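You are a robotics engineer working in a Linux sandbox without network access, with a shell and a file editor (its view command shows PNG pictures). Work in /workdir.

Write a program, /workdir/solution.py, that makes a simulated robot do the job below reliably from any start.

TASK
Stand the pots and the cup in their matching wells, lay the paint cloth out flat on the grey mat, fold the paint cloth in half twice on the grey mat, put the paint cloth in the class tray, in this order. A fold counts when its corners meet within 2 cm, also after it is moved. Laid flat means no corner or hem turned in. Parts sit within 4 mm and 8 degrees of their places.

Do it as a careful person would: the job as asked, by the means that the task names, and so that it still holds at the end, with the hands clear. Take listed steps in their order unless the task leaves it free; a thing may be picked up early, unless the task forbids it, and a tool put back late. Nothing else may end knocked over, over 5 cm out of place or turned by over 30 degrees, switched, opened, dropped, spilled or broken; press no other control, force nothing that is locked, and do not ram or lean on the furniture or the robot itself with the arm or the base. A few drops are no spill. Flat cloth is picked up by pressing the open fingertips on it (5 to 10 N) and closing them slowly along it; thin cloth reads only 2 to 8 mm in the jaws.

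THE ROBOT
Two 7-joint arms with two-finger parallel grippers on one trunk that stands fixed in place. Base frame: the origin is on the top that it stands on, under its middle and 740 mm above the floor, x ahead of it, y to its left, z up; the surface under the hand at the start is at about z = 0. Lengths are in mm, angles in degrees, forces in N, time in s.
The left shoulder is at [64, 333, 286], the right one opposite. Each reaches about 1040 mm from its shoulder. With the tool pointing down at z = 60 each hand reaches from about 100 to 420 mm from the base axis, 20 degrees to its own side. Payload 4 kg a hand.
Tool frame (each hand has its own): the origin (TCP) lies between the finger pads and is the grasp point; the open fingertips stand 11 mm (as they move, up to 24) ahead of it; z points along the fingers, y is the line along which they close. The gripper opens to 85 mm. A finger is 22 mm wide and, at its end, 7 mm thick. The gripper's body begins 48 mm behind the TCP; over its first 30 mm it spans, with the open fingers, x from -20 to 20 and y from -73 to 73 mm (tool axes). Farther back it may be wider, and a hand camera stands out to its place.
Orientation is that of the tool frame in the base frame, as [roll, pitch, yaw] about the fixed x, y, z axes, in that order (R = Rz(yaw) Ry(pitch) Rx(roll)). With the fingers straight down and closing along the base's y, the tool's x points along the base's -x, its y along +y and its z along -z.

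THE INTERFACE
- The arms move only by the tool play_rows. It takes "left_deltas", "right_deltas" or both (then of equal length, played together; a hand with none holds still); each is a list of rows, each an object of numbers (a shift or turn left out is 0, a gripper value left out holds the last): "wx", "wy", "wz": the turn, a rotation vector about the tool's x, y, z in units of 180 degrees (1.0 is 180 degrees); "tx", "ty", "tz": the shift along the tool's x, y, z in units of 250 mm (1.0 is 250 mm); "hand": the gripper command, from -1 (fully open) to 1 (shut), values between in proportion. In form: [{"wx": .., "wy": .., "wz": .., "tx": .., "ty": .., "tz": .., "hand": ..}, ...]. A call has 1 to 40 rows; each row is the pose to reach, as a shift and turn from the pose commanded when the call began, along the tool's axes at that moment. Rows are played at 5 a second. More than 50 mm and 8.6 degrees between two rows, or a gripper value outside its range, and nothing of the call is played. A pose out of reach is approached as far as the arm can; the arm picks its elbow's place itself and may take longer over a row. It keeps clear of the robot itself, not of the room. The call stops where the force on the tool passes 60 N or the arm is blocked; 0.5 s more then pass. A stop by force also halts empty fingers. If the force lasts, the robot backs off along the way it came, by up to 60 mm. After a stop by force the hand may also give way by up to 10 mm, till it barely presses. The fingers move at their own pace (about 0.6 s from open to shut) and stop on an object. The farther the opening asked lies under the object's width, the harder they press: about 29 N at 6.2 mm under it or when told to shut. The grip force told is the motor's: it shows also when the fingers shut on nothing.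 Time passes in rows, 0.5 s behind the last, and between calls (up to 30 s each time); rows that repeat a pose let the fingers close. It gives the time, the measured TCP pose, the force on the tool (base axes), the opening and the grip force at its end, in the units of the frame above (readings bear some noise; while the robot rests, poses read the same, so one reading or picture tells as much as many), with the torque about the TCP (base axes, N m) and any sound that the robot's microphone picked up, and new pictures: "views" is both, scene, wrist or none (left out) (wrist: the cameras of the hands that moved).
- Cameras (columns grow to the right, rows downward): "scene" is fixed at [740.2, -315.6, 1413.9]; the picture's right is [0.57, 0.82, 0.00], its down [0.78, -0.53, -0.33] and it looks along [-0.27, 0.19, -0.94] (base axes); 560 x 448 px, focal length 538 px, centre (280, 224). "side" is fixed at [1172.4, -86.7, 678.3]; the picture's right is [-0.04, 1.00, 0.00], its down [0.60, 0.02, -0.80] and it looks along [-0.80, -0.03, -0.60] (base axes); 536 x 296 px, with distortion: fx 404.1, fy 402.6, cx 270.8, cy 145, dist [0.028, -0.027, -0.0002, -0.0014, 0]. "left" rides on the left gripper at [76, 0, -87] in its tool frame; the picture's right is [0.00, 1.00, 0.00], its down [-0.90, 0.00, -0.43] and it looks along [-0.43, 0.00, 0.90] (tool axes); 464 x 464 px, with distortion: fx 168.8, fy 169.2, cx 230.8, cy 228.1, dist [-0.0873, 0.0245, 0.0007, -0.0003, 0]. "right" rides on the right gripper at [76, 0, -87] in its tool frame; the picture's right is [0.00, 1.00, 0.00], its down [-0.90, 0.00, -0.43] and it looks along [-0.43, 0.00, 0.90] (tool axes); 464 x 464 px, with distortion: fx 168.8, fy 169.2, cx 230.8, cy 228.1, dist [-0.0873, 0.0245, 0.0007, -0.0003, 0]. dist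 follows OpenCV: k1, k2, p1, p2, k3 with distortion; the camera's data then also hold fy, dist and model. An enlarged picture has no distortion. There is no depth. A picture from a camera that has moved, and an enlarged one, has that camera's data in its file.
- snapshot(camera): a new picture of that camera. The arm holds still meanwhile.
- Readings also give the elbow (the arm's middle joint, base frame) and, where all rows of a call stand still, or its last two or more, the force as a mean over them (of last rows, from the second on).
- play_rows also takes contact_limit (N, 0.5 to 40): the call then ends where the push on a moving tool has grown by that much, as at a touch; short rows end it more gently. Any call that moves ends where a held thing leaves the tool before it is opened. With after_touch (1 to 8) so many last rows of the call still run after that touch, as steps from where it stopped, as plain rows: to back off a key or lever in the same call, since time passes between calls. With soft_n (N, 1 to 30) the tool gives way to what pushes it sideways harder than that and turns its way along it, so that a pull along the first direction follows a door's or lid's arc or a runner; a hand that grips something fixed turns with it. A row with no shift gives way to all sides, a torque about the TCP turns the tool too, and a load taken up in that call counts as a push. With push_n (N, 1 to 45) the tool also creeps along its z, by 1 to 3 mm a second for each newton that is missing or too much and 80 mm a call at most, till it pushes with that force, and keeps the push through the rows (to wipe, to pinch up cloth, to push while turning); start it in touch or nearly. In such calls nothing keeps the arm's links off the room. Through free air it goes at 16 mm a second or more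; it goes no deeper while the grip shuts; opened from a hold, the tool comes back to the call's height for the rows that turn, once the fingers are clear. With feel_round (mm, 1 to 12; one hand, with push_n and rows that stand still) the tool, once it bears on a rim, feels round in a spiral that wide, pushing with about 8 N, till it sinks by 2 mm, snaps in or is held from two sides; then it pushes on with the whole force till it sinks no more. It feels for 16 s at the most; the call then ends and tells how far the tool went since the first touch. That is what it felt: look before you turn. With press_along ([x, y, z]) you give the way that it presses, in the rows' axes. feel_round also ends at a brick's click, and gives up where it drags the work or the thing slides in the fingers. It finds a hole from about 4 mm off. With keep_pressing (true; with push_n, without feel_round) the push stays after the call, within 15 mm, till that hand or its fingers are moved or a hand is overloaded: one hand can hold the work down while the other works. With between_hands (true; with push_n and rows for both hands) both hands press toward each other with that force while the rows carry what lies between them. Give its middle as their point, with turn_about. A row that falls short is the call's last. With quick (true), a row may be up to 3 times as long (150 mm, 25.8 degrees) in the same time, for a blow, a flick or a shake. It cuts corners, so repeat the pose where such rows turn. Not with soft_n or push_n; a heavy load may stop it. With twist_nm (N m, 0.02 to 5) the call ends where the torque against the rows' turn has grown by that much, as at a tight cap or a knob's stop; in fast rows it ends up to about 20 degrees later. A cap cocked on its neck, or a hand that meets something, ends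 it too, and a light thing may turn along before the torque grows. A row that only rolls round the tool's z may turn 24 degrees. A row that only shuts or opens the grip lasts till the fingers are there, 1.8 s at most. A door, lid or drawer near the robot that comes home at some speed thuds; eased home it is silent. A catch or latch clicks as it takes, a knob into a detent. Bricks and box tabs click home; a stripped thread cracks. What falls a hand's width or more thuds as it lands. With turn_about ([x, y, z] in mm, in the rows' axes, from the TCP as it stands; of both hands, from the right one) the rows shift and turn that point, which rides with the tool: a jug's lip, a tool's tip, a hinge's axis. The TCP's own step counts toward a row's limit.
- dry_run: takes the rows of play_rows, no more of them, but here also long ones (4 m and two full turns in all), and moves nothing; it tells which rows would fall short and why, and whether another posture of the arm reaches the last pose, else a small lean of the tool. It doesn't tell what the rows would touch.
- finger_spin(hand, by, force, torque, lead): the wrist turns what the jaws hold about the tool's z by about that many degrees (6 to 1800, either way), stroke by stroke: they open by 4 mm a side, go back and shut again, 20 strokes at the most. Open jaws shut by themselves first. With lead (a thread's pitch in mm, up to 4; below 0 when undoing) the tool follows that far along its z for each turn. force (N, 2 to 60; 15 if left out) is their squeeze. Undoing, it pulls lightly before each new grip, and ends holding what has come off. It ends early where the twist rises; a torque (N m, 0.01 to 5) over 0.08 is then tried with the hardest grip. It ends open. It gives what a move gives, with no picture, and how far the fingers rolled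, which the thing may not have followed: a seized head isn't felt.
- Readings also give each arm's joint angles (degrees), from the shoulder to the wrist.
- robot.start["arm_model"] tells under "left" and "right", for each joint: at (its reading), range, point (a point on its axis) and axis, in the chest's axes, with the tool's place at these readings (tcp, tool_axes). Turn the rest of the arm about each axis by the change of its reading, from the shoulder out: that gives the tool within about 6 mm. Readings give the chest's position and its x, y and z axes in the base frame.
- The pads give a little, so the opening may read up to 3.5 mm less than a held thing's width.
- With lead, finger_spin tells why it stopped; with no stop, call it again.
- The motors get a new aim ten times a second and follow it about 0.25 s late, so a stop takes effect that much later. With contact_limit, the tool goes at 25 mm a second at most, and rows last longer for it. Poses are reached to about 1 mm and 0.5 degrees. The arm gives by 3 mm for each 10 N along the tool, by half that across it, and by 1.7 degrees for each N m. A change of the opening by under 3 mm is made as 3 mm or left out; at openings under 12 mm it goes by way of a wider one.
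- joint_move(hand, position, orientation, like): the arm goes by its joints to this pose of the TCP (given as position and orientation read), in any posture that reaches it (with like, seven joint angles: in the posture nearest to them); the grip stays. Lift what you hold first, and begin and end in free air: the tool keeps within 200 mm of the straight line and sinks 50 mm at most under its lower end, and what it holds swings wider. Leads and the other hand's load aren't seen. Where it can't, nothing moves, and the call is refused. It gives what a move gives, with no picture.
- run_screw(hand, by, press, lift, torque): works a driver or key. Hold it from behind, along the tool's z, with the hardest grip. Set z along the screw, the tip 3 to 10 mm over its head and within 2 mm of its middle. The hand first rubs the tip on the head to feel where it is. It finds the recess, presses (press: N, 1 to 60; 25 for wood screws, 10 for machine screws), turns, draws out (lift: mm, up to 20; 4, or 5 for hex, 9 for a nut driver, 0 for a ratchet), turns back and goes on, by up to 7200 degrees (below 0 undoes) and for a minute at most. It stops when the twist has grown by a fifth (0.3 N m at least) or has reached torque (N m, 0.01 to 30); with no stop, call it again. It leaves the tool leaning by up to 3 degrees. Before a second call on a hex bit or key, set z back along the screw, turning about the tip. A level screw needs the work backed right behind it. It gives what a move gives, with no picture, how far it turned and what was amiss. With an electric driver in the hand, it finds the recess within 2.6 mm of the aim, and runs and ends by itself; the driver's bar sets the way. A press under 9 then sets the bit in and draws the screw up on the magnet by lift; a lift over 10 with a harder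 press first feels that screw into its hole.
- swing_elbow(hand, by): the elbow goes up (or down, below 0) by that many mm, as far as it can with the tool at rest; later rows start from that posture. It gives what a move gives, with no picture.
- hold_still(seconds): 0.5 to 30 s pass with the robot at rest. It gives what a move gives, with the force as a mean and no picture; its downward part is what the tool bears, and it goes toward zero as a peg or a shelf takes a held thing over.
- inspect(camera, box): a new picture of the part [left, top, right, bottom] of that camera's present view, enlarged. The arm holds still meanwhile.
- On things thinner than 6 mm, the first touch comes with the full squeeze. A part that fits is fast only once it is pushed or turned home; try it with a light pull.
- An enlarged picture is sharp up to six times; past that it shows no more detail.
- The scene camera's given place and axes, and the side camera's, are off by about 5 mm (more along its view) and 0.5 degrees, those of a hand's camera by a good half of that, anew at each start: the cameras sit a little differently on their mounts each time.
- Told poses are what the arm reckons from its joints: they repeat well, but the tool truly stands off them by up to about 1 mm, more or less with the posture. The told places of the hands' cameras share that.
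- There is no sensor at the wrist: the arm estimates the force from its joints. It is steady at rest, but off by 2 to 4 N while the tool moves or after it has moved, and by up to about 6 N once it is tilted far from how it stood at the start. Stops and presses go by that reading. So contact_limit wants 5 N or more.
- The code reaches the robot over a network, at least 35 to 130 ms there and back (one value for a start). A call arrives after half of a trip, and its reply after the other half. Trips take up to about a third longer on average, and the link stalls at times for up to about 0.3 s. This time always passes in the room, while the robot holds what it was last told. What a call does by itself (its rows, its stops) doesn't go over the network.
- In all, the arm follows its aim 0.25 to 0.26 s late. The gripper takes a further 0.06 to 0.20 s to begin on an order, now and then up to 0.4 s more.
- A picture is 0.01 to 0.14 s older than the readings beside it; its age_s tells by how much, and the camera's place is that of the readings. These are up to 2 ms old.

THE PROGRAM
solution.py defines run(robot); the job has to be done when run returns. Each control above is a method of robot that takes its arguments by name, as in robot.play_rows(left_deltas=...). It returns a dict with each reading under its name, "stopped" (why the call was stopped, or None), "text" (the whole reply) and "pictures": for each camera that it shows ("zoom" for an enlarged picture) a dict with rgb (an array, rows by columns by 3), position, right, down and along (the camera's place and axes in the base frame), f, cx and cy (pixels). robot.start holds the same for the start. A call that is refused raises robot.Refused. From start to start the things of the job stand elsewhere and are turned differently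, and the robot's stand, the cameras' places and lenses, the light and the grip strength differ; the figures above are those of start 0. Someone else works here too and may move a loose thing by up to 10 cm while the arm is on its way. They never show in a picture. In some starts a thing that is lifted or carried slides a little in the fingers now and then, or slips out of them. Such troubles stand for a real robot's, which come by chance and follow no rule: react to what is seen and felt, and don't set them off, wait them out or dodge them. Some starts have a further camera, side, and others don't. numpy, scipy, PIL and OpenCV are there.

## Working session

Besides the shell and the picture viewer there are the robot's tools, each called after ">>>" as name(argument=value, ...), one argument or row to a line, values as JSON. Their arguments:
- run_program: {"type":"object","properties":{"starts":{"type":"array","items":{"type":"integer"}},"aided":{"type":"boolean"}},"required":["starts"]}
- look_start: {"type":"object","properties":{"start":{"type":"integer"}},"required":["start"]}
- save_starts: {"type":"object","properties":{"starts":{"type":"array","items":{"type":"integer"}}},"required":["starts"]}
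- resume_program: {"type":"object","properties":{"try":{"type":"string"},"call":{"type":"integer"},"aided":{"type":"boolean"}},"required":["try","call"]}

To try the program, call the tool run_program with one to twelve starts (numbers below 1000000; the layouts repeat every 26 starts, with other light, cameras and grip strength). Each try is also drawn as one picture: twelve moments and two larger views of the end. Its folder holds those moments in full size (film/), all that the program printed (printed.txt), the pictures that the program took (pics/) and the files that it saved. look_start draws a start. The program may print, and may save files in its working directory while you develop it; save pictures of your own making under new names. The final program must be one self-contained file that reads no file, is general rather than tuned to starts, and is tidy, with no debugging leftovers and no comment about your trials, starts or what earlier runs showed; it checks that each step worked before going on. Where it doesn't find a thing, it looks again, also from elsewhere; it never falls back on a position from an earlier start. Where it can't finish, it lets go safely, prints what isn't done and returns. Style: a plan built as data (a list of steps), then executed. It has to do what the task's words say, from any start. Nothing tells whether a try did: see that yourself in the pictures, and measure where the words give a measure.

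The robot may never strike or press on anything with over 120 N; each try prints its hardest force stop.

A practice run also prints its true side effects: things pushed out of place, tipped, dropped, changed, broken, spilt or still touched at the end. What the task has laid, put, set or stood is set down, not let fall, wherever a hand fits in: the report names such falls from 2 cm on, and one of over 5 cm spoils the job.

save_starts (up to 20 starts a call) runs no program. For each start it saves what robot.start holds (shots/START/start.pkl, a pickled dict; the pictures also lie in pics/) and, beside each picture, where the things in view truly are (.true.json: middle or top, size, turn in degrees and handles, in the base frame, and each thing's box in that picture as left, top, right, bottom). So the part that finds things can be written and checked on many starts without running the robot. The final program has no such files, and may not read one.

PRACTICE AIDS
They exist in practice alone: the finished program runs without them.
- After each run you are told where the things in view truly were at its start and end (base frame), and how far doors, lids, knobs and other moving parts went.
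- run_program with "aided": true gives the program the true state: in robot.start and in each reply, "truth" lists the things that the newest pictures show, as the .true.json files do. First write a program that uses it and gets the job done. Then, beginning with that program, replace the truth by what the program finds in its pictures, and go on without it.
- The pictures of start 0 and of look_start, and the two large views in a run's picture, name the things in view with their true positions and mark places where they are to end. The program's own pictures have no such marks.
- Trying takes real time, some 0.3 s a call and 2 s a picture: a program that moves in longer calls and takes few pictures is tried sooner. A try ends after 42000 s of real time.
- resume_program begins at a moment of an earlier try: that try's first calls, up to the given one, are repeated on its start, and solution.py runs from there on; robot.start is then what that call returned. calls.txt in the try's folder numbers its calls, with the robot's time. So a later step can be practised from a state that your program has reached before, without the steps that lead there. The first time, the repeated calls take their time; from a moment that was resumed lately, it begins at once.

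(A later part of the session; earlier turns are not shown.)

View /workdir/v/a.png

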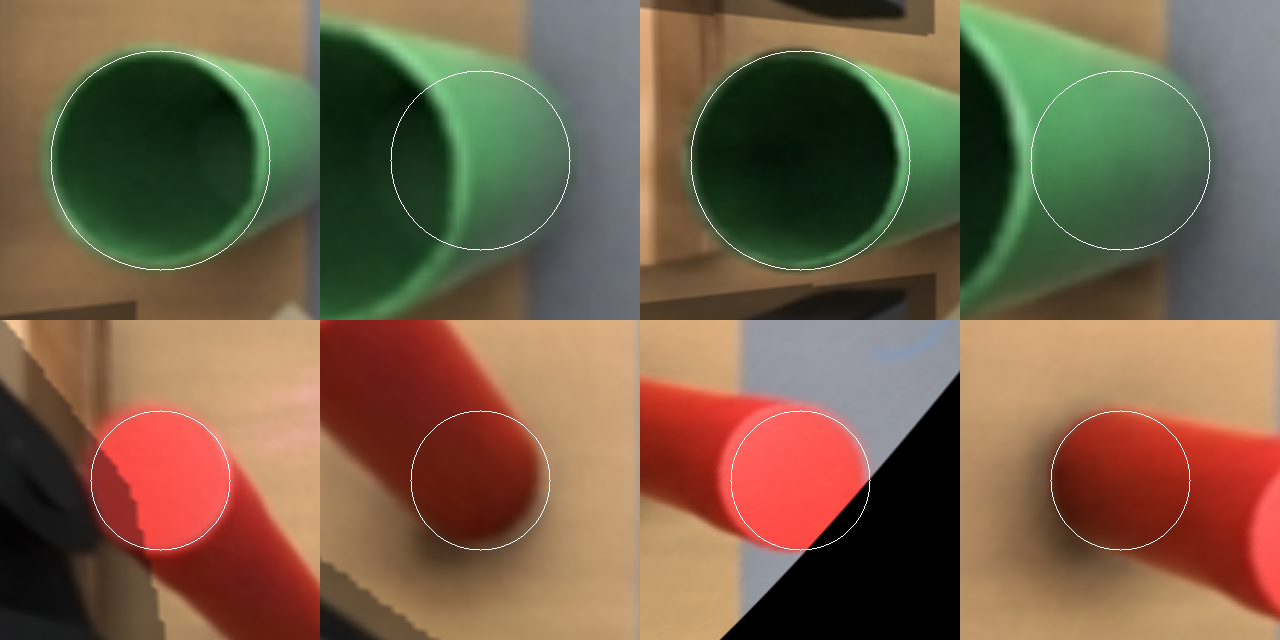

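```bash
cd /workdir && ls && wc -l src/* && cat src/a_motion.py
```

```text
dev.py
mont.py
pics
runs
shots
solution.py
src
start0
t1.py
t2.py
t3.py
tile.py
v
  235 src/a_motion.py
  114 src/b_camera.py
  159 src/c_rigid.py
  252 src/d_pots.py
   18 src/e1.py
   14 src/e2.py
   15 src/e3.py
    8 src/e4.py
   61 src/x_base.py
   22 src/x_dev.py
  898 total
import collections
import copy
import functools
import itertools
import math

import cv2
import numpy as np
from scipy import ndimage, optimize
from scipy.spatial.transform import Rotation

HANDS = ("left", "right")
SHOULDER = {"left": np.array([60.0, 330.0, 286.0]), "right": np.array([60.0, -330.0, 286.0])}
UPPER_ARM, FOREARM, WRIST_TO_TCP = 421.0, 314.0, 309.5
FINGERS_DOWN = np.diag([-1.0, 1.0, -1.0])
FULL_GAP = 85.0
ROWS_PER_S = 5


def norm(v):
    return float(np.linalg.norm(v))


def unit(v):
    v = np.asarray(v, float)
    return v / max(norm(v), 1e-9)


def heading(v):
    return math.degrees(math.atan2(v[1], v[0]))


def along(degrees):
    return np.array([math.cos(math.radians(degrees)), math.sin(math.radians(degrees))])


def wrap(degrees):
    return (degrees + 180.0) % 360.0 - 180.0


def at(xy, z):
    return np.array([xy[0], xy[1], z], float)


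def tip_ahead(gap):
    """How far the fingertips stand ahead of the TCP at this opening."""
    return 24.3 - 57.2 * (1 - math.sqrt(1 - (gap / 114.3 - 0.09) ** 2))


class Pose:
    """A tool pose: the fingers point down, turned by yaw, then leant over.

    At yaw 0 the jaws close along y and the camera is on the -x side. Yaw is not wrapped, so
    that it also tells how the wrist is wound. lean is a level vector in degrees that points
    to where the wrist leans."""

    def __init__(self, p, yaw, lean=(0.0, 0.0)):
        self.p, self.yaw, self.lean = np.array(p, float), float(yaw), np.array(lean, float)

    @property
    def axes(self):
        tilt = Rotation.from_rotvec([-self.lean[1], self.lean[0], 0.0], degrees=True)
        return (tilt * Rotation.from_euler("z", self.yaw, degrees=True)).as_matrix() @ FINGERS_DOWN

    def but(self, p=None, z=None, yaw=None, lean=None):
        p = self.p if p is None else p
        return Pose(p if z is None else at(p, z), self.yaw if yaw is None else yaw,
                    self.lean if lean is None else lean)

    def shifted(self, by):
        return self.but(p=self.p + by)

    def toward(self, other, share):
        return Pose(self.p + (other.p - self.p) * share, self.yaw + (other.yaw - self.yaw) * share,
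                    self.lean + (other.lean - self.lean) * share)


def azimuth(hand, pose):
    return heading(pose.p - WRIST_TO_TCP * pose.axes[:, 2] - SHOULDER[hand])


def wound(hand, pose):
    """The same pose, with the winding of the yaw that the wrist's range allows."""
    base = azimuth(hand, pose)
    return pose.but(yaw=base + (pose.yaw - base) % 360.0)


def posture(hand, pose):
    """Joint angles with the elbow up, and the degrees to spare at the tightest joint."""
    axes = pose.axes
    tool = axes[:, 2]
    reach = pose.p - WRIST_TO_TCP * tool - SHOULDER[hand]
    span = norm(reach)
    cosine = (span ** 2 - UPPER_ARM ** 2 - FOREARM ** 2) / (2 * UPPER_ARM * FOREARM)
    if abs(cosine) >= 1:
        return None, -abs(span - 490.0) / 5
    elbow = math.acos(cosine)
    shoulder = math.acos(reach[2] / span) - math.atan2(FOREARM * math.sin(elbow), UPPER_ARM + FOREARM * cosine)
    out = unit(at(reach, 0))
    side = np.cross([0, 0, 1], out)
    fore = out * math.sin(shoulder + elbow) + at((0, 0), math.cos(shoulder + elbow))
    hinge = unit(np.cross(fore, tool))
    twist = math.degrees(math.atan2(np.cross(side, hinge) @ fore, side @ hinge))
    bend = math.degrees(math.acos(np.clip(fore @ tool, -1, 1)))
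    roll = math.degrees(math.atan2(np.cross(hinge, -axes[:, 1]) @ tool, -hinge @ axes[:, 1]))
    expected = heading(out) + 180.0 - pose.yaw
    roll = expected + wrap(roll - expected)
    sign = 1 if hand == "left" else -1
    joints = [-sign * heading(out), math.degrees(shoulder), 0.0, math.degrees(elbow), sign * twist, bend, sign * roll]
    spare = min(145 - joints[3], joints[3] - 12, 117 - bend, bend, 175 - abs(roll), 175 - abs(twist))
    return joints, spare


def swing(hand, start, end):
    """Poses from start to end that take the wrist round the arm's base, with the lean turning along."""
    def polar(pose):
        wrist = (pose.p - WRIST_TO_TCP * pose.axes[:, 2] - SHOULDER[hand])[:2]
        lean = [pose.lean @ along(pose.yaw), pose.lean @ along(pose.yaw + 90)]
        return np.array([norm(wrist), heading(wrist), pose.p[2], pose.yaw, *lean])

    a, b = polar(start), polar(end)
    count = 1 + int(max(abs(b[1] - a[1]) / 15, abs(b[3] - a[3]) / 40))
    poses = []
    for k in range(1, count + 1):
        radius, bearing, z, yaw, ahead, aside = a + (b - a) * k / count
        pose = Pose((0, 0, 0), yaw, ahead * along(yaw) + aside * along(yaw + 90))
        wrist = SHOULDER[hand][:2] + radius * along(bearing)
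        poses.append(pose.but(p=wrist + WRIST_TO_TCP * pose.axes[:2, 2], z=z))
    return poses


class Trouble(Exception):
    """A step that can't be done."""


class Rig:
    """Moves the two arms through poses in the base frame."""

    def __init__(self, robot):
        self.robot = robot
        self.now = robot.start
        self.aim = {}
        self.mount = {hand: np.zeros(6) for hand in HANDS}

    def call(self, name, **arguments):
        reply = getattr(self.robot, name)(**arguments)
        if "left_position" in reply:
            self.now = reply
        return reply

    def pose(self, hand):
        axes = Rotation.from_euler("xyz", self.now[hand + "_orientation"], degrees=True).as_matrix()
        up = -axes[:, 2]
        pose = Pose(self.now[hand + "_position"], 0.0, unit(up[:2]) * math.degrees(math.acos(min(up[2], 1.0))))
        yaw = heading((pose.axes @ FINGERS_DOWN).T @ -axes[:, 0])
        roll = self.now[hand + "_joint angles"][6] * (1 if hand == "left" else -1)
        expected = azimuth(hand, pose.but(yaw=yaw)) + 180.0 - roll
        return pose.but(yaw=expected + wrap(yaw - expected))

    def gap(self, hand):
        return self.now[hand + "_finger_gap"]

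    def origin(self, hand):
        """The commanded pose: the reading, unless the hand was left pressing on something."""
        return self.aim.get(hand) or self.pose(hand)

    def rows(self, hand, track):
        start = self.origin(hand)
        back = start.axes.T
        rows = []
        for pose, gap in track:
            shift = back @ (pose.p - start.p) / 250.0
            turn = Rotation.from_matrix(back @ pose.axes).as_rotvec() / math.pi
            row = dict(zip(("tx", "ty", "tz", "wx", "wy", "wz"), map(float, [*shift, *turn])))
            if gap is not None:
                row["hand"] = float(np.clip(1 - 2 * gap / FULL_GAP, -1, 1))
            rows.append(row)
        return rows

    def play(self, tracks, pressing=False, **options):
        """Plays a (pose, gap) for each row; returns why it was stopped, or None."""
        for first in range(0, len(next(iter(tracks.values()))), 40):
            parts = {hand: track[first:first + 40] for hand, track in tracks.items()}
            reply = self.call("play_rows", **{h + "_deltas": self.rows(h, t) for h, t in parts.items()}, **options)
            for hand, part in parts.items():
                self.aim[hand] = part[-1][0] if pressing and not reply["stopped"] else None
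            trace(self, tracks)  #D
            if reply["stopped"]:
                return reply["stopped"]
        return None

    def tracks(self, ways, speed, gap=None, turn_rate=40.0):
        """Rows through each hand's list of poses, with the hands in step."""
        here = {hand: self.origin(hand) for hand in ways}
        tracks = {hand: [] for hand in ways}
        for stage in zip(*ways.values()):
            goal = dict(zip(ways, stage))
            seconds = max(max(norm(goal[h].p - here[h].p) / speed,
                              math.hypot(goal[h].yaw - here[h].yaw, norm(goal[h].lean - here[h].lean)) / turn_rate)
                          for h in ways)
            count = max(1, math.ceil(seconds * ROWS_PER_S))
            for hand in ways:
                tracks[hand] += [(here[hand].toward(goal[hand], (k + 1) / count), gap) for k in range(count)]
            here = goal
        return tracks

    def move(self, ways, speed=220.0, gap=None, rest=0, **options):
        ways = {hand: way if isinstance(way, list) else [way] for hand, way in ways.items()}
        tracks = self.tracks(ways, speed, gap)
        return self.play({hand: track + track[-1:] * rest for hand, track in tracks.items()}, **options)

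    def jump(self, hand, pose, like=None):
        """Goes by the joints to a pose, with the elbow up."""
        self.call("joint_move", hand=hand, position=[float(v) for v in pose.p],
                  orientation=[float(v) for v in Rotation.from_matrix(pose.axes).as_euler("xyz", degrees=True)],
                  like=[float(v) for v in (like or posture(hand, pose)[0])])
        self.aim[hand] = None

    def reachable(self, ways):
        """Whether the robot itself finds every pose of these ways in reach and clear of its body."""
        rows = {hand + "_deltas": self.rows(hand, [(pose, None) for pose in way]) for hand, way in ways.items()}
        try:
            text = self.call("dry_run", **rows)["text"]
            log("   dry:", text[:150])  #D
            return "fall short" not in text
        except self.robot.Refused as why:
            log("   dry refused", why)  #D
            return False

    def view(self, camera):
        """The camera's picture from the last call, or else a new one."""
        picture = (self.now.get("pictures") or {}).get(camera)
        picture = picture or self.call("snapshot", camera=camera)["pictures"][camera]
        return View(picture, self.gap(camera)).remounted(self.mount[camera]) if camera in HANDS else View(picture)
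```

```bash
cd /workdir && cat src/b_camera.py src/c_rigid.py
```

```text
WOOD = np.array([166.0, 136.0, 97.0])


def ramp(value, zero, one):
    return np.clip((value - zero) / (one - zero), 0.0, 1.0)


class View:
    """One picture with its camera."""

    def __init__(self, picture, gap=None):
        self.rgb = np.asarray(picture["rgb"]).astype(np.float32)
        self.position = np.array(picture["position"], float)
        self.axes = np.array([picture["right"], picture["down"], picture["along"]], float)
        self.focal = np.array([picture["f"], picture.get("fy") or picture["f"]], float)
        self.centre = np.array([picture["cx"], picture["cy"]], float)
        self.dist = np.array(picture["dist"] if picture.get("dist") is not None else np.zeros(5), float)
        self.clear = np.ones(self.rgb.shape[:2], np.float32)
        if gap is not None:
            self.clear[self.fingers(gap)] = 0

    def fingers(self, gap):
        """The part of a hand camera's picture that its own gripper covers at this opening."""
        rows, columns = np.indices(self.rgb.shape[:2])
        across = np.abs(columns - self.centre[0]) / self.focal[0]
        pad = gap / 252.0
        edge = np.interp(across, (pad - 0.03, pad - 0.02, pad + 0.11, pad + 0.25, pad + 0.5, 1.4),
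                         (0.6, 0.08, 0.08, 0.31, 0.35, 0.85))
        return (rows - self.centre[1]) / self.focal[1] > edge

    def remounted(self, error):
        """This view with the camera shifted (mm) and turned (degrees) along its own axes."""
        view = copy.copy(self)
        view.position = self.position + error[:3] @ self.axes
        view.axes = Rotation.from_rotvec(error[3:], degrees=True).as_matrix().T @ self.axes
        return view

    def pixels(self, points):
        """Where points of the base frame show; far outside for points behind the camera."""
        local = (np.asarray(points, float) - self.position) @ self.axes.T
        depth = np.maximum(local[..., 2], 1e-3)
        x, y = local[..., 0] / depth, local[..., 1] / depth
        r2 = np.minimum(x * x + y * y, 9.0)
        k1, k2, p1, p2, k3 = self.dist
        radial = 1 + r2 * (k1 + r2 * (k2 + r2 * k3))
        bent = np.stack([x * radial + 2 * p1 * x * y + p2 * (r2 + 2 * x * x),
                         y * radial + p1 * (r2 + 2 * y * y) + 2 * p2 * x * y], -1)
        return np.clip(bent * self.focal + self.centre - 0.5, -5000, 5000)

    def sample(self, image, points):
        """The image's values at a two-dimensional array of points, 0 where they don't show."""
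        pixels = self.pixels(points).astype(np.float32)
        return cv2.remap(image, pixels[..., 0], pixels[..., 1], cv2.INTER_LINEAR, borderValue=0)

    def tones(self):
        """Logarithms of red and of blue over green, and of the brightness, balanced on the wood."""
        rgb = cv2.GaussianBlur(self.rgb, (0, 0), 0.6) + 6.0
        table = Grid((0, -500), (620, 300), 8.0).points()
        seen = self.sample(rgb, table)[self.sample(self.clear, table) > 0.99]
        red, blue = seen[:, 0] / seen[:, 1], seen[:, 2] / seen[:, 1]
        wood = seen[(red > 1.08) & (red < 1.45) & (blue > 0.55) & (blue < 0.83)]
        if len(wood) > 100:
            rgb = rgb * ((WOOD + 6.0) / np.median(wood, axis=0)).astype(np.float32)
        r, g, b = np.log(rgb).transpose(2, 0, 1)
        return r - g, b - g, g - np.float32(math.log(WOOD[1] + 6.0))

    def paints(self):
        """For each paint, how much each pixel looks like it."""
        red, blue, light = self.tones
        plain = ramp(np.abs(red), 0.17, 0.10) * ramp(blue, -0.24, -0.15) * ramp(blue, 0.30, 0.20)
        return {"white": plain * ramp(light, 0.12, 0.32),
                "black": plain * ramp(light, -0.15, -0.30),
                "yellow": ramp(red, 0.19, 0.11) * ramp(red, -0.20, -0.12) * ramp(blue, -0.42, -0.58),
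                "red": ramp(red, 0.48, 0.70),
                "blue": ramp(blue, 0.22, 0.42),
                "green": ramp(red, -0.12, -0.25) * ramp(blue, -0.02, -0.12),
                "teal": ramp(red, -0.35, -0.55) * ramp(blue, -0.15, -0.08) * ramp(blue, 0.35, 0.25),
                "beige": (ramp(red, 0.15, 0.10) * ramp(red, -0.06, -0.02) * ramp(blue, -0.06, -0.10)
                          * ramp(blue, -0.45, -0.38))}


class Grid:
    """A level raster in the base frame: rows run along x, columns along y."""

    def __init__(self, low, high, step):
        self.low, self.step = np.array(low, float), step
        self.x, self.y = np.meshgrid(np.arange(low[0], high[0], step), np.arange(low[1], high[1], step), indexing="ij")

    @classmethod
    def around(cls, centre, radius, step):
        return cls(np.asarray(centre)[:2] - radius, np.asarray(centre)[:2] + radius, step)

    def points(self, z=0.0):
        return np.stack([self.x, self.y, np.full(self.x.shape, float(z))], -1)

    def place(self, cells):
        return self.low + np.asarray(cells, float) * self.step

    def cell(self, xy):
        return (np.asarray(xy, float)[..., :2] - self.low) / self.step

    def peak(self, score):
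        cell = np.unravel_index(np.argmax(score), score.shape)
        return self.place(cell), float(score[cell])

    def ring_mean(self, image, outer, inner=-1.0):
        reach = int(outer / self.step)
        distance = np.hypot(*np.mgrid[-reach:reach + 1, -reach:reach + 1]) * self.step
        kernel = ((distance <= outer) & (distance > inner)).astype(np.float32)
        return cv2.filter2D(image, -1, kernel / kernel.sum(), borderType=cv2.BORDER_CONSTANT)


Vessel = collections.namedtuple("Vessel", "name paint foot rim height")
POTS = [Vessel(paint + " pot", paint, 14.0, 14.0, 44.0) for paint in ("black", "blue", "red", "yellow", "white")]
CUP = Vessel("cup", "green", 18.0, 22.0, 60.0)
TABLE = ((-100.0, -640.0), (720.0, 540.0))


class Tray:
    """The class tray. Its own axes: u from the wells to the open part, v along the wells."""

    TOP, FLOOR = 20.0, 6.0
    DOTS = np.array([(-68.0, -51.8 + 38.0 * k) for k in range(5)])
    POT_WELLS = DOTS - (24.0, 0.0)
    CUP_WELL = np.array([-90.0, -93.4])
    BAY, BAY_SIZE = np.array([27.0, 0.0]), np.array([174.0, 234.0])

    def __init__(self, centre, yaw, paints):
        self.centre, self.yaw, self.paints = np.array(centre, float), float(yaw), list(paints)

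    @property
    def axes(self):
        return np.array([along(self.yaw), along(self.yaw + 90)])

    def place(self, uv):
        return self.centre + np.asarray(uv, float) @ self.axes

    def local(self, xy):
        return (np.asarray(xy, float)[..., :2] - self.centre) @ self.axes.T

    def well(self, vessel):
        return self.place(self.CUP_WELL if vessel is CUP else self.POT_WELLS[self.paints.index(vessel.paint)])

    def dots(self):
        return np.column_stack([self.place(self.DOTS), np.full(5, self.TOP)])


def find_tray(views):
    """The tray by its row of five painted wells and the dots beside them, or None."""
    grid = Grid((150, -700), (700, 0), 3.0)
    paints = [pot.paint for pot in POTS]
    wells, dots = {}, {}
    for paint in paints:
        wells[paint] = np.zeros(grid.x.shape, np.float32)
        dots[paint] = np.zeros(grid.x.shape, np.float32)
        for view in views:
            seen = view.paints[paint] * view.clear
            floor = view.sample(seen, grid.points(Tray.FLOOR + 2))
            top = view.sample(seen, grid.points(Tray.TOP))
            wells[paint] += np.maximum(grid.ring_mean(floor, 9) - 2 * grid.ring_mean(floor, 26, 20), 0)
            dots[paint] += np.maximum(grid.ring_mean(top, 3.1) - 2 * grid.ring_mean(top, 12, 8), 0)
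    best = (0.0, None)
    for yaw in np.arange(-45.0, 45.1, 2.5):
        axes = Tray((0, 0), yaw, paints).axes
        middle = Tray.POT_WELLS[2]

        def moved(image, uv):
            return ndimage.shift(image, -np.round((uv - middle) @ axes / grid.step), order=0)

        marks = np.array([[np.sqrt(moved(wells[p], well) + moved(dots[p], dot)) for p in paints]
                          for well, dot in zip(Tray.POT_WELLS, Tray.DOTS)])
        place, score = grid.peak(marks.max(axis=1).sum(axis=0))
        if score > best[0]:
            row, column = np.round(grid.cell(place)).astype(int)
            fit = marks[:, :, row, column]
            order = optimize.linear_sum_assignment(-fit)[1]
            if np.sort(fit[range(5), order])[1] > 0.35:
                best = (score, Tray(place - middle @ axes, yaw, [paints[k] for k in order]))
    return best[1]


def vessel_map(view, vessel, grid):
    """How well this vessel, standing at each place of the grid, matches the view."""
    seen = view.paints[vessel.paint] * view.clear
    top = view.sample(seen, grid.points(vessel.height))
    body = view.sample(seen, grid.points(vessel.height / 2))
    inside = 0.75 * grid.ring_mean(top, vessel.rim - 2) + 0.25 * grid.ring_mean(body, vessel.foot - 4)
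    beside = grid.ring_mean(top, vessel.rim + 12, vessel.rim + 4)
    sides = grid.ring_mean(body, vessel.rim + 30, vessel.rim + 20)
    sides += grid.ring_mean(view.sample(view.paints["teal"], grid.points(vessel.height)), 60, 20)
    return np.maximum(inside - 0.4 * beside - 1.5 * np.maximum(beside - 0.3, 0) - 2 * np.maximum(sides - 0.15, 0), 0)


def find_vessel(views, vessel, tray, grid):
    """The likeliest place of a standing vessel outside the wells, and how sure that is."""
    score = sum(vessel_map(view, vessel, grid) ** 2 for view in views)
    u, v = tray.local(grid.points()).transpose(2, 0, 1)
    score[(np.abs(u + 90) < 38) & (np.abs(v) < 128)] = 0
    score[np.hypot(grid.x, grid.y) < 55] = 0
    return grid.peak(score)


def find_dots(view, tray, reach):
    """The pixels of those of the tray's dots that show near where they are expected."""
    found = {}
    for k, (dot, paint) in enumerate(zip(tray.dots(), tray.paints)):
        grid = Grid.around(dot, reach + 14, 0.5)
        points = grid.points(Tray.TOP)
        seen = view.sample(view.paints[paint] * view.clear, points)
        score = grid.ring_mean(seen, 3.0) - grid.ring_mean(seen, 8.0, 6.0)
        place, sure = grid.peak(score * (np.hypot(grid.x - dot[0], grid.y - dot[1]) < reach))
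        if sure < 0.6:
            continue
        colour = view.sample(view.rgb, points)
        for _ in range(2):
            distance = np.hypot(grid.x - place[0], grid.y - place[1])
            wood = np.median(colour[(distance > 5.8) & (distance < 7.0)], axis=0)
            tint = np.median(colour[distance < 2.5], axis=0) - wood
            weight = ramp((colour - wood) @ tint / (tint @ tint), 0.25, 0.75) * (distance < 6.5)
            place = np.array([(weight * grid.x).sum(), (weight * grid.y).sum()]) / max(weight.sum(), 1e-6)
        if 35 < weight.sum() * grid.step ** 2 < 85:
            found[k] = view.pixels(at(place, Tray.TOP))
    return found


def fit_tray(tray, sightings, with_mount):
    """The tray that fits the dots seen, the camera's error on its mount, and the worst miss in pixels."""
    def parts(x):
        return Tray(x[:2], x[2], tray.paints), (x[3:] if with_mount else np.zeros(6))

    def misses(x):
        fitted, error = parts(x)
        return np.concatenate([view.remounted(error).pixels(fitted.dots()[k]) - pixel
                               for view, dots in sightings for k, pixel in dots.items()])

    def cost(x):
        return np.concatenate([misses(x) / 0.25, parts(x)[1] / (3.0, 3.0, 3.0, 0.3, 0.3, 0.3)])

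    x = optimize.least_squares(cost, [*tray.centre, tray.yaw] + [0.0] * 6 * with_mount, loss="soft_l1").x
    return *parts(x), float(np.abs(misses(x)).max())


def fit_vessel(view, vessel, near, foot_z=0.0):
    """The place of a standing vessel to a fraction of a millimetre, from its outline."""
    circle = np.array([along(a) for a in range(0, 360, 6)])
    rings = np.vstack([np.column_stack([circle * vessel.rim, np.full(60, vessel.height)]),
                       np.column_stack([circle * vessel.foot, np.zeros(60)])])
    best = np.array(near[:2], float)
    shade = np.log(view.rgb + 20.0)
    for reach, step, width in ((5.0, 0.5, 1.5), (0.8, 0.1, 1.0)):
        pixels = view.pixels(rings + at(best, foot_z))
        hull = cv2.convexHull(pixels.astype(np.float32), returnPoints=False)[:, 0]
        points, normals = [], []
        for a, b in zip(hull, np.roll(hull, -1)):
            edge = pixels[b] - pixels[a]
            for share in np.arange(0, 1, min(1.0, 2.0 / max(norm(edge), 1e-3))):
                points.append(rings[a] + (rings[b] - rings[a]) * share)
                normals.append(unit([edge[1], -edge[0]]))
        shifts = best + np.mgrid[-reach:reach + 1e-6:step, -reach:reach + 1e-6:step].reshape(2, -1).T
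        spots = view.pixels(np.array(points) + np.column_stack([shifts, np.full(len(shifts), foot_z)])[:, None])
        outer, inner = ((spots + sign * width * np.array(normals)).astype(np.float32) for sign in (1, -1))
        jump = (cv2.remap(shade, outer[..., 0], outer[..., 1], cv2.INTER_CUBIC)
                - cv2.remap(shade, inner[..., 0], inner[..., 1], cv2.INTER_CUBIC))
        paint = view.paints[vessel.paint]
        change = (cv2.remap(paint, inner[..., 0], inner[..., 1], cv2.INTER_LINEAR)
                  - cv2.remap(paint, outer[..., 0], outer[..., 1], cv2.INTER_LINEAR))
        score = np.sqrt(np.linalg.norm(jump, axis=2)).mean(axis=1) + (step > 0.2) * 0.3 * change.mean(axis=1)
        best = shifts[np.argmax(score)]
    return best
```

```bash
cd /workdir && cat src/d_pots.py src/x_dev.py src/e4.py dev.py t2.py
```

```text
CAMERA_ON_TOOL = np.array([76.0, 0.0, -87.0])
LEFT_PARK = Pose((430, 400, 330), 130)


def look_pose(hand, target, distance, yaw):
    """The pose in which the hand's camera stands straight over a place."""
    pose = Pose((0, 0, 0), yaw)
    return wound(hand, pose.but(p=at(target, distance) - pose.axes @ CAMERA_ON_TOOL))


def hand_balls(gap):
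    """Balls (x, y, z, radius in the tool frame) that cover the open hand and the wrist."""
    balls = [(0, 0, -75, 36), (76, 0, -87, 25), (40, 0, -100, 25), (0, 0, -130, 46), (0, 0, -190, 50),
             (60, 0, -170, 35), (0, 0, -250, 50), (0, 0, -310, 60)]
    for side in (-1, 1):
        balls += [(x, side * (gap / 2 + 3.5), 17, 6) for x in (-6, 6)]
        balls += [(0, side * (gap / 2 + 6), -2, 12), (0, side * (gap / 2 + 16), -32, 18), (0, side * 52, -65, 22)]
    return np.array(balls, float)


def clearance(pose, gap, posts):
    """The least room between the hand and upright posts (x, y, radius, top)."""
    balls = hand_balls(gap)
    centres = pose.p + balls[:, :3] @ pose.axes.T
    beside = np.linalg.norm(centres[:, None, :2] - posts[:, :2], axis=2) - posts[:, 2]
    above = centres[:, None, 2] - posts[:, 3]
    distance = np.where((beside > 0) | (above > 0), np.hypot(np.maximum(beside, 0), np.maximum(above, 0)),
                        np.maximum(beside, above))
    return float((distance - balls[:, 3:]).min())


ROBOT_POSTS = [(0, 0, 60, 125), (-20, 0, 35, 700), (60, -330, 58, 340), (60, 330, 58, 340)]


class PotWork:
    """Stands the pots and the cup in their wells, with the right hand."""

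    hand = "right"

    def __init__(self, rig):
        self.rig = rig
        self.tray = None
        self.places = {}
        self.stood = set()
        self.cloth_posts = []

    def go(self, pose, **options):
        """Takes the empty hand to a pose, above everything on the table."""
        here = self.rig.pose(self.hand)
        way = [here.but(z=125)] if here.p[2] < 115 and norm((pose.p - here.p)[:2]) > 15 else []
        way += swing(self.hand, way[-1] if way else here, pose.but(z=max(pose.p[2], 125)) if way else pose)
        return self.rig.move({self.hand: way + [pose]}, **options)

    def survey(self, extra=()):
        """Looks over the table from above and notes where the vessels and the cloth are."""
        views = []
        for target, yaw in (((400, -330), 90), ((270, -130), 130), *extra):
            pose = look_pose(self.hand, target, 400, yaw)
            self.rig.move({self.hand: [self.rig.pose(self.hand).but(z=max(self.rig.pose(self.hand).p[2], 150)), pose],
                           "left": [self.rig.pose("left"), LEFT_PARK]}, gap=FULL_GAP, views="wrist")
            views.append(self.rig.view(self.hand))
        self.tray = self.tray or find_tray(views) or find_tray([self.rig.view("scene")])
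        if self.tray is None:
            raise Trouble("the tray wasn't found")
        grid = Grid(*TABLE, 3.0)
        for vessel in POTS + [CUP]:
            self.places.pop(vessel, None)
            if vessel not in self.stood:
                place, sure = find_vessel(views, vessel, self.tray, grid)
                if sure < 0.9:
                    views.append(self.rig.view("scene"))
                    place, sure = find_vessel(views, vessel, self.tray, grid)
                    views.pop()
                log("survey", vessel.name, place, round(sure, 2))  #D
                if sure > 0.35:
                    self.places[vessel] = place
        grid = Grid(*TABLE, 10.0)
        cloth = np.min([1 - v.sample(v.clear, grid.points(10)) * (1 - v.sample(
            cv2.blur(np.maximum(v.paints["beige"], v.paints["red"]), (5, 5)), grid.points(10))) for v in views], axis=0)
        cloth *= np.max([v.sample(v.clear, grid.points(10)) for v in views], axis=0)
        labels, count = ndimage.label(ndimage.binary_opening(cloth > 0.4, np.ones((2, 2))))
        heap = labels == 1 + np.argmax(np.bincount(labels.ravel(), minlength=2)[1:])
        depth = ndimage.distance_transform_edt(heap)
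        self.cloth_posts = [(x, y, 7, min(80, 25 * d)) for x, y, d in zip(grid.x[heap], grid.y[heap], depth[heap])]
        log("cloth posts", len(self.cloth_posts), np.round(np.mean(self.cloth_posts, 0)) if self.cloth_posts else None)  #D

    def look_at_tray(self, yaw=90.0, height=205.0):
        self.go(look_pose(self.hand, self.tray.dots()[2], height, yaw), gap=60, rest=1, views="wrist")
        view = self.rig.view(self.hand)
        dots = find_dots(view, self.tray, 10)
        if len(dots) < 4:
            self.tray = find_tray([view]) or self.tray
            dots = find_dots(view, self.tray, 10)
        return view, dots

    def measure_tray(self):
        """Finds the wells closely; seen from several sides they also tell how the camera sits."""
        self.rig.mount[self.hand] = np.zeros(6)
        sightings = []
        for yaw, height in ((90, 260), (90, 190), (175, 190), (260, 200)):
            view, dots = self.look_at_tray(yaw, height)
            log("dots", yaw, height, len(dots))  #D
            if len(dots) >= 3:
                sightings.append((view, dots))
                self.tray = fit_tray(self.tray, sightings[-1:], False)[0]
        if len(sightings) < 2:
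            raise Trouble("the wells' marks weren't found")
        self.tray, self.rig.mount[self.hand], miss = fit_tray(self.tray, sightings, True)
        log("tray", self.tray.centre.round(2), round(self.tray.yaw, 2), self.tray.paints, self.rig.mount[self.hand].round(2), miss)  #D

    def posts(self, but=None, cloth=True):
        posts = [(*place, v.rim + 1, v.height) for v, place in self.places.items() if v is not but]
        posts += [(*self.tray.well(v), v.rim + 1, v.height + Tray.FLOOR) for v in self.stood if v is not but]
        rim = [(u, v) for u in np.linspace(-110, 110, 12) for v in np.linspace(-113, 113, 12)]
        posts += [(*self.tray.place(uv), 12, Tray.TOP) for uv in rim]
        return np.array(posts + (self.cloth_posts if cloth else []), float)

    def carry_way(self, vessel, grasp, goal):
        """The way of a held vessel from its grasp to over the goal, just clear of what stands between."""
        way = [grasp] + swing(self.hand, grasp, goal)
        line = np.concatenate([np.linspace(a.p[:2], b.p[:2], 8) for a, b in zip(way, way[1:])])
        posts = self.posts(but=vessel)
        near = np.linalg.norm(line[:, None] - posts[:, :2], axis=2).min(axis=0) < posts[:, 2] + vessel.rim + 14
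        z = grasp.p[2] + posts[near, 3].max(initial=Tray.TOP) + 10
        while z < 200 and min(clearance(a.toward(b, s).but(z=z), 2 * vessel.rim, posts)
                              for a, b in zip(way, way[1:]) for s in (0.3, 0.6, 1.0)) < 8:
            z += 10
        return [pose.but(z=z) for pose in way]

    def goal_for(self, vessel, grasp, yaw):
        lean = (grasp.lean @ along(grasp.yaw)) * along(yaw)
        return wound(self.hand, Pose(at(self.tray.well(vessel), grasp.p[2] + Tray.FLOOR), yaw, lean))

    def plan_grasp(self, vessel):
        """A grasp that clears the neighbours and can be carried to the well, with the yaw there."""
        place, here = self.places[vessel], self.rig.pose(self.hand)
        gap = 2 * vessel.rim + 22
        hard = np.vstack([self.posts(but=vessel, cloth=False)])
        soft = np.array(self.cloth_posts + ROBOT_POSTS[:1], float)
        seated = np.array([(*self.tray.well(v), v.rim, v.height + Tray.FLOOR) for v in self.stood] + ROBOT_POSTS)
        options = []
        for yaw, tilt in itertools.product(range(0, 360, 15), (0, -10, 10, -20, 20, -30, 30, -40, 40)):
            grasp = wound(self.hand, Pose(at(place, vessel.height - 1 + abs(tilt) / 12), yaw, tilt * along(yaw)))
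            joints, spare = posture(self.hand, grasp)
            if spare < 7:
                continue
            room = min(clearance(grasp, gap, hard), clearance(grasp, gap, np.array(ROBOT_POSTS, float)) - 10)
            if room < 3:
                continue
            cost = (2.0 * max(14 - room, 0) + 1.5 * max(8 - clearance(grasp, gap, soft), 0) + 0.5 * abs(tilt)
                    + 0.7 * max(18 - spare, 0) + 0.03 * abs(grasp.yaw - here.yaw))
            for end in (self.tray.yaw + 90, self.tray.yaw + 270):
                goal = self.goal_for(vessel, grasp, end)
                if posture(self.hand, goal)[1] > 6 and clearance(goal, 2 * vessel.rim + 10, seated) > 1:
                    options.append((cost + 0.05 * abs(goal.yaw - grasp.yaw), grasp, goal))
        refused = []
        for cost, grasp, goal in sorted(options, key=lambda option: option[0]):
            if any(abs(grasp.yaw - o.yaw) < 20 and norm(grasp.lean - o.lean) < 9.5 for o in refused):
                continue
            log("  try grasp", grasp.yaw, grasp.lean.round(), goal.yaw, round(cost, 1))  #D
            way = swing(self.hand, here, grasp.but(z=125)) + [grasp] + self.carry_way(vessel, grasp, goal) + [goal]
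            if self.rig.reachable({self.hand: way}):
                return grasp, goal.yaw
            refused.append(grasp)
            if len(refused) > 14:
                break
        return None

    def sight(self, vessel, reach):
        """Where the hand's camera sees the vessel near its noted place, or None."""
        view = self.rig.view(self.hand)
        place, sure = find_vessel([view], vessel, self.tray, Grid.around(self.places[vessel], reach + 60, 2.0))
        log("  sight", vessel.name, place, round(sure, 2))  #D
        if sure < 0.3 or norm(place - self.places[vessel]) > reach:
            return None
        return fit_vessel(view, vessel, place)

    def pick(self, vessel):
        """Grips the vessel; returns the grasp, the yaw for the well and its place in the hand, or None."""
        plan = self.plan_grasp(vessel)
        if plan is None:
            return None
        grasp, end_yaw = plan
        width = 2 * vessel.rim
        self.go(grasp.but(z=vessel.height + 50), gap=width + 22, rest=1, views="wrist")
        for z, reach, slack in ((grasp.p[2], 140, 12.0), (None, 25, 3.0)):
            place = self.sight(vessel, reach)
            if place is None:
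                del self.places[vessel]
                return None
            shift, self.places[vessel] = norm(place - self.places[vessel]), place
            log("  fit", place.round(2), "shift", round(shift, 2), true_xy(self.rig, vessel))  #D
            if shift > slack:
                return None
            if z is not None:
                grasp = grasp.but(p=place, z=z)
                self.rig.move({self.hand: grasp.but(z=vessel.height + 30)})
                if self.rig.move({self.hand: grasp}, speed=60, rest=1, views="wrist", contact_limit=10):
                    return None
        grasp = self.rig.pose(self.hand)
        self.rig.move({self.hand: grasp}, gap=width - 7 if vessel is not CUP else width - 5, rest=1, views="wrist")
        if not width - 7 < self.rig.gap(self.hand) < width + 3:
            self.rig.move({self.hand: grasp}, gap=width + 22)
            return None
        return grasp, end_yaw, (place - grasp.p[:2]) @ along(grasp.yaw)

    def insert(self, vessel, goal):
        """Lowers the held vessel into its well; tells whether it got to the well's floor."""
        rig, hand = self.rig, self.hand
        rig.move({hand: goal.shifted((0, 0, Tray.TOP - Tray.FLOOR + 4))}, speed=100, rest=1, views="wrist")
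        for _ in range(3):
            stopped = rig.move({hand: goal.shifted((0, 0, -2.0))}, speed=25, contact_limit=8)
            height = rig.pose(hand).p[2] - goal.p[2]
            log("  insert height", round(height, 2))  #D
            if height < 2.5:
                return True
            if stopped and rig.now[hand + "_ft_force"][2] > 2:
                break
        down = rig.pose(hand).axes.T @ (0, 0, -1)
        rig.move({hand: rig.pose(hand)}, rest=1, push_n=10, feel_round=5, press_along=[float(v) for v in down])
        log(rig.now["text"][-400:])  #D
        return rig.pose(hand).p[2] - goal.p[2] < 2.5

    def stand(self, vessel):
        rig, hand = self.rig, self.hand
        for attempt in range(6):
            if vessel not in self.places:
                self.survey()
                if vessel not in self.places:
                    continue
            held = self.pick(vessel)
            if held is None:
                continue
            grasp, end_yaw, ahead = held
            goal = self.goal_for(vessel, grasp, end_yaw).shifted(at(-ahead * along(end_yaw), 0))
            way = self.carry_way(vessel, grasp, goal)
            del self.places[vessel]
            stopped = rig.move({hand: way}, speed=170)
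            if stopped:
                log("  carry stopped", stopped)  #D
                rig.move({hand: rig.pose(hand)}, gap=60)
                continue
            if self.insert(vessel, goal):
                rig.move({hand: rig.pose(hand)}, gap=2 * vessel.rim + 10, rest=1)
                self.stood.add(vessel)
                rig.move({hand: rig.pose(hand).but(z=125)})
                return
            log("  insert failed")  #D
            raise Trouble("insert")
        raise Trouble("the %s isn't in its well" % vessel.name)

import time
T0 = time.time()
def log(*a):
    with open('log.txt', 'a') as f: print(*a, file=f)
def thing(r, name):
    return [t for t in (r.get('truth') or []) if t['name'].startswith(name)]
def true_xy(g, v):
    t = thing(g.now, v.paint + ' ')
    return t[0]['centre'] if t else ''
def trace(g, hands, tag=''):
    L = g.now; g.n = getattr(g, 'n', 0) + 1
    log(f"     .{tag} t={L['t']} R{time.time()-T0:.0f}", *[f"{h[0]}:{L[h+'_position']} F{[round(v) for v in L[h+'_ft_force']]} g{L[h+'_finger_gap']} q{[round(v) for v in L[h+'_joint angles']]}".replace(', ',',') for h in hands], ' '.join(L.get('pictures') or {}))
    for l in L['text'].split('\n'):
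        if not l.startswith(('t:', 'left_', 'right_', 'chest', 'left joints', 'right joints')): log('       !', l[:220])
def truth(g, r=None, quiet=False):
    t = thing(r or g.now, 'paint cloth')
    if not t:
        t = thing(g.call('snapshot', camera='scene'), 'paint cloth')
    if t:
        t = t[0]
        if not quiet: log('  TRUE cloth', {k: v for k, v in t.items() if k not in ('name', 'box', 'corners')})
        return np.array(t['own_corners']), np.array(t['centre'])
def run(robot):
    g = Rig(robot); W = PotWork(g)
    W.survey(); W.measure_tray()
    for v in [CUP] + POTS:
        try: W.stand(v)
        except Trouble as e:
            print('trouble', e); break
    W.look_at_tray()
import pickle, json, glob, os, sys
import numpy as np, cv2
def load(*parts):
    ns={}
    src=''.join(open(f'/workdir/src/{p}.py').read() for p in parts)
    exec(compile(src,'parts','exec'),ns); return ns
def shot(i): return pickle.load(open(f'/workdir/shots/{i}/start.pkl','rb'))
def true(i):
    T={}
    for f in glob.glob(f'/workdir/shots/{i}/pics/*.true.json'):
        for t in json.load(open(f))['things']:
            n=t['name'].split()[0]
            if n=='class': n='tray' if 'centre' in t else 'floor'
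            T[n]=t
    return T
def pic(f):
    f=f[:-4] if f.endswith('.png') else f
    d=json.load(open(f+'.json')); d['rgb']=cv2.imread(f+'.png')[...,::-1].copy(); return d
def save(f,im): cv2.imwrite('/workdir/v/'+f,np.ascontiguousarray(np.clip(im,0,255).astype(np.uint8)[...,::-1]) if im.ndim==3 else im)
def tiles(ims,cols):
    H=max(i.shape[0] for i in ims);W=max(i.shape[1] for i in ims)
    M=np.zeros(((len(ims)+cols-1)//cols*H,cols*W,3),np.uint8)
    for k,i in enumerate(ims):
        if i.ndim==2: i=np.dstack([i]*3)
        M[k//cols*H:k//cols*H+i.shape[0],k%cols*W:k%cols*W+i.shape[1]]=np.clip(i,0,255)
    return M
from dev import *
import time
globals().update(load('a_motion','b_camera','c_rigid'))
G=Grid(*TABLE,3.0)
for i in range(40):
    s=shot(i);T=true(i); t0=time.time()
    V=[View(s['pictures'][c],c in HANDS) for c in ('scene','left','right')]
    tr=find_tray(V); t1=time.time()
    if tr is None: print(i,'no tray'); continue
    o=f"{i} tray {(tr.centre-T['tray']['centre'][:2]).round()} {tr.yaw} {''.join(p[0] for p in tr.paints)} |"
    for v in POTS+[CUP]:
        p,sc=find_vessel(V,v,tr,G); e=norm(p-T[v.paint]['centre'][:2]) if v.paint in T else -1
        o+=f" {v.paint[:3]} {e:.0f}/{sc:.1f}{'!!' if e>15 else ''}"
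    print(o,f'{t1-t0:.1f} {time.time()-t1:.1f}')
```

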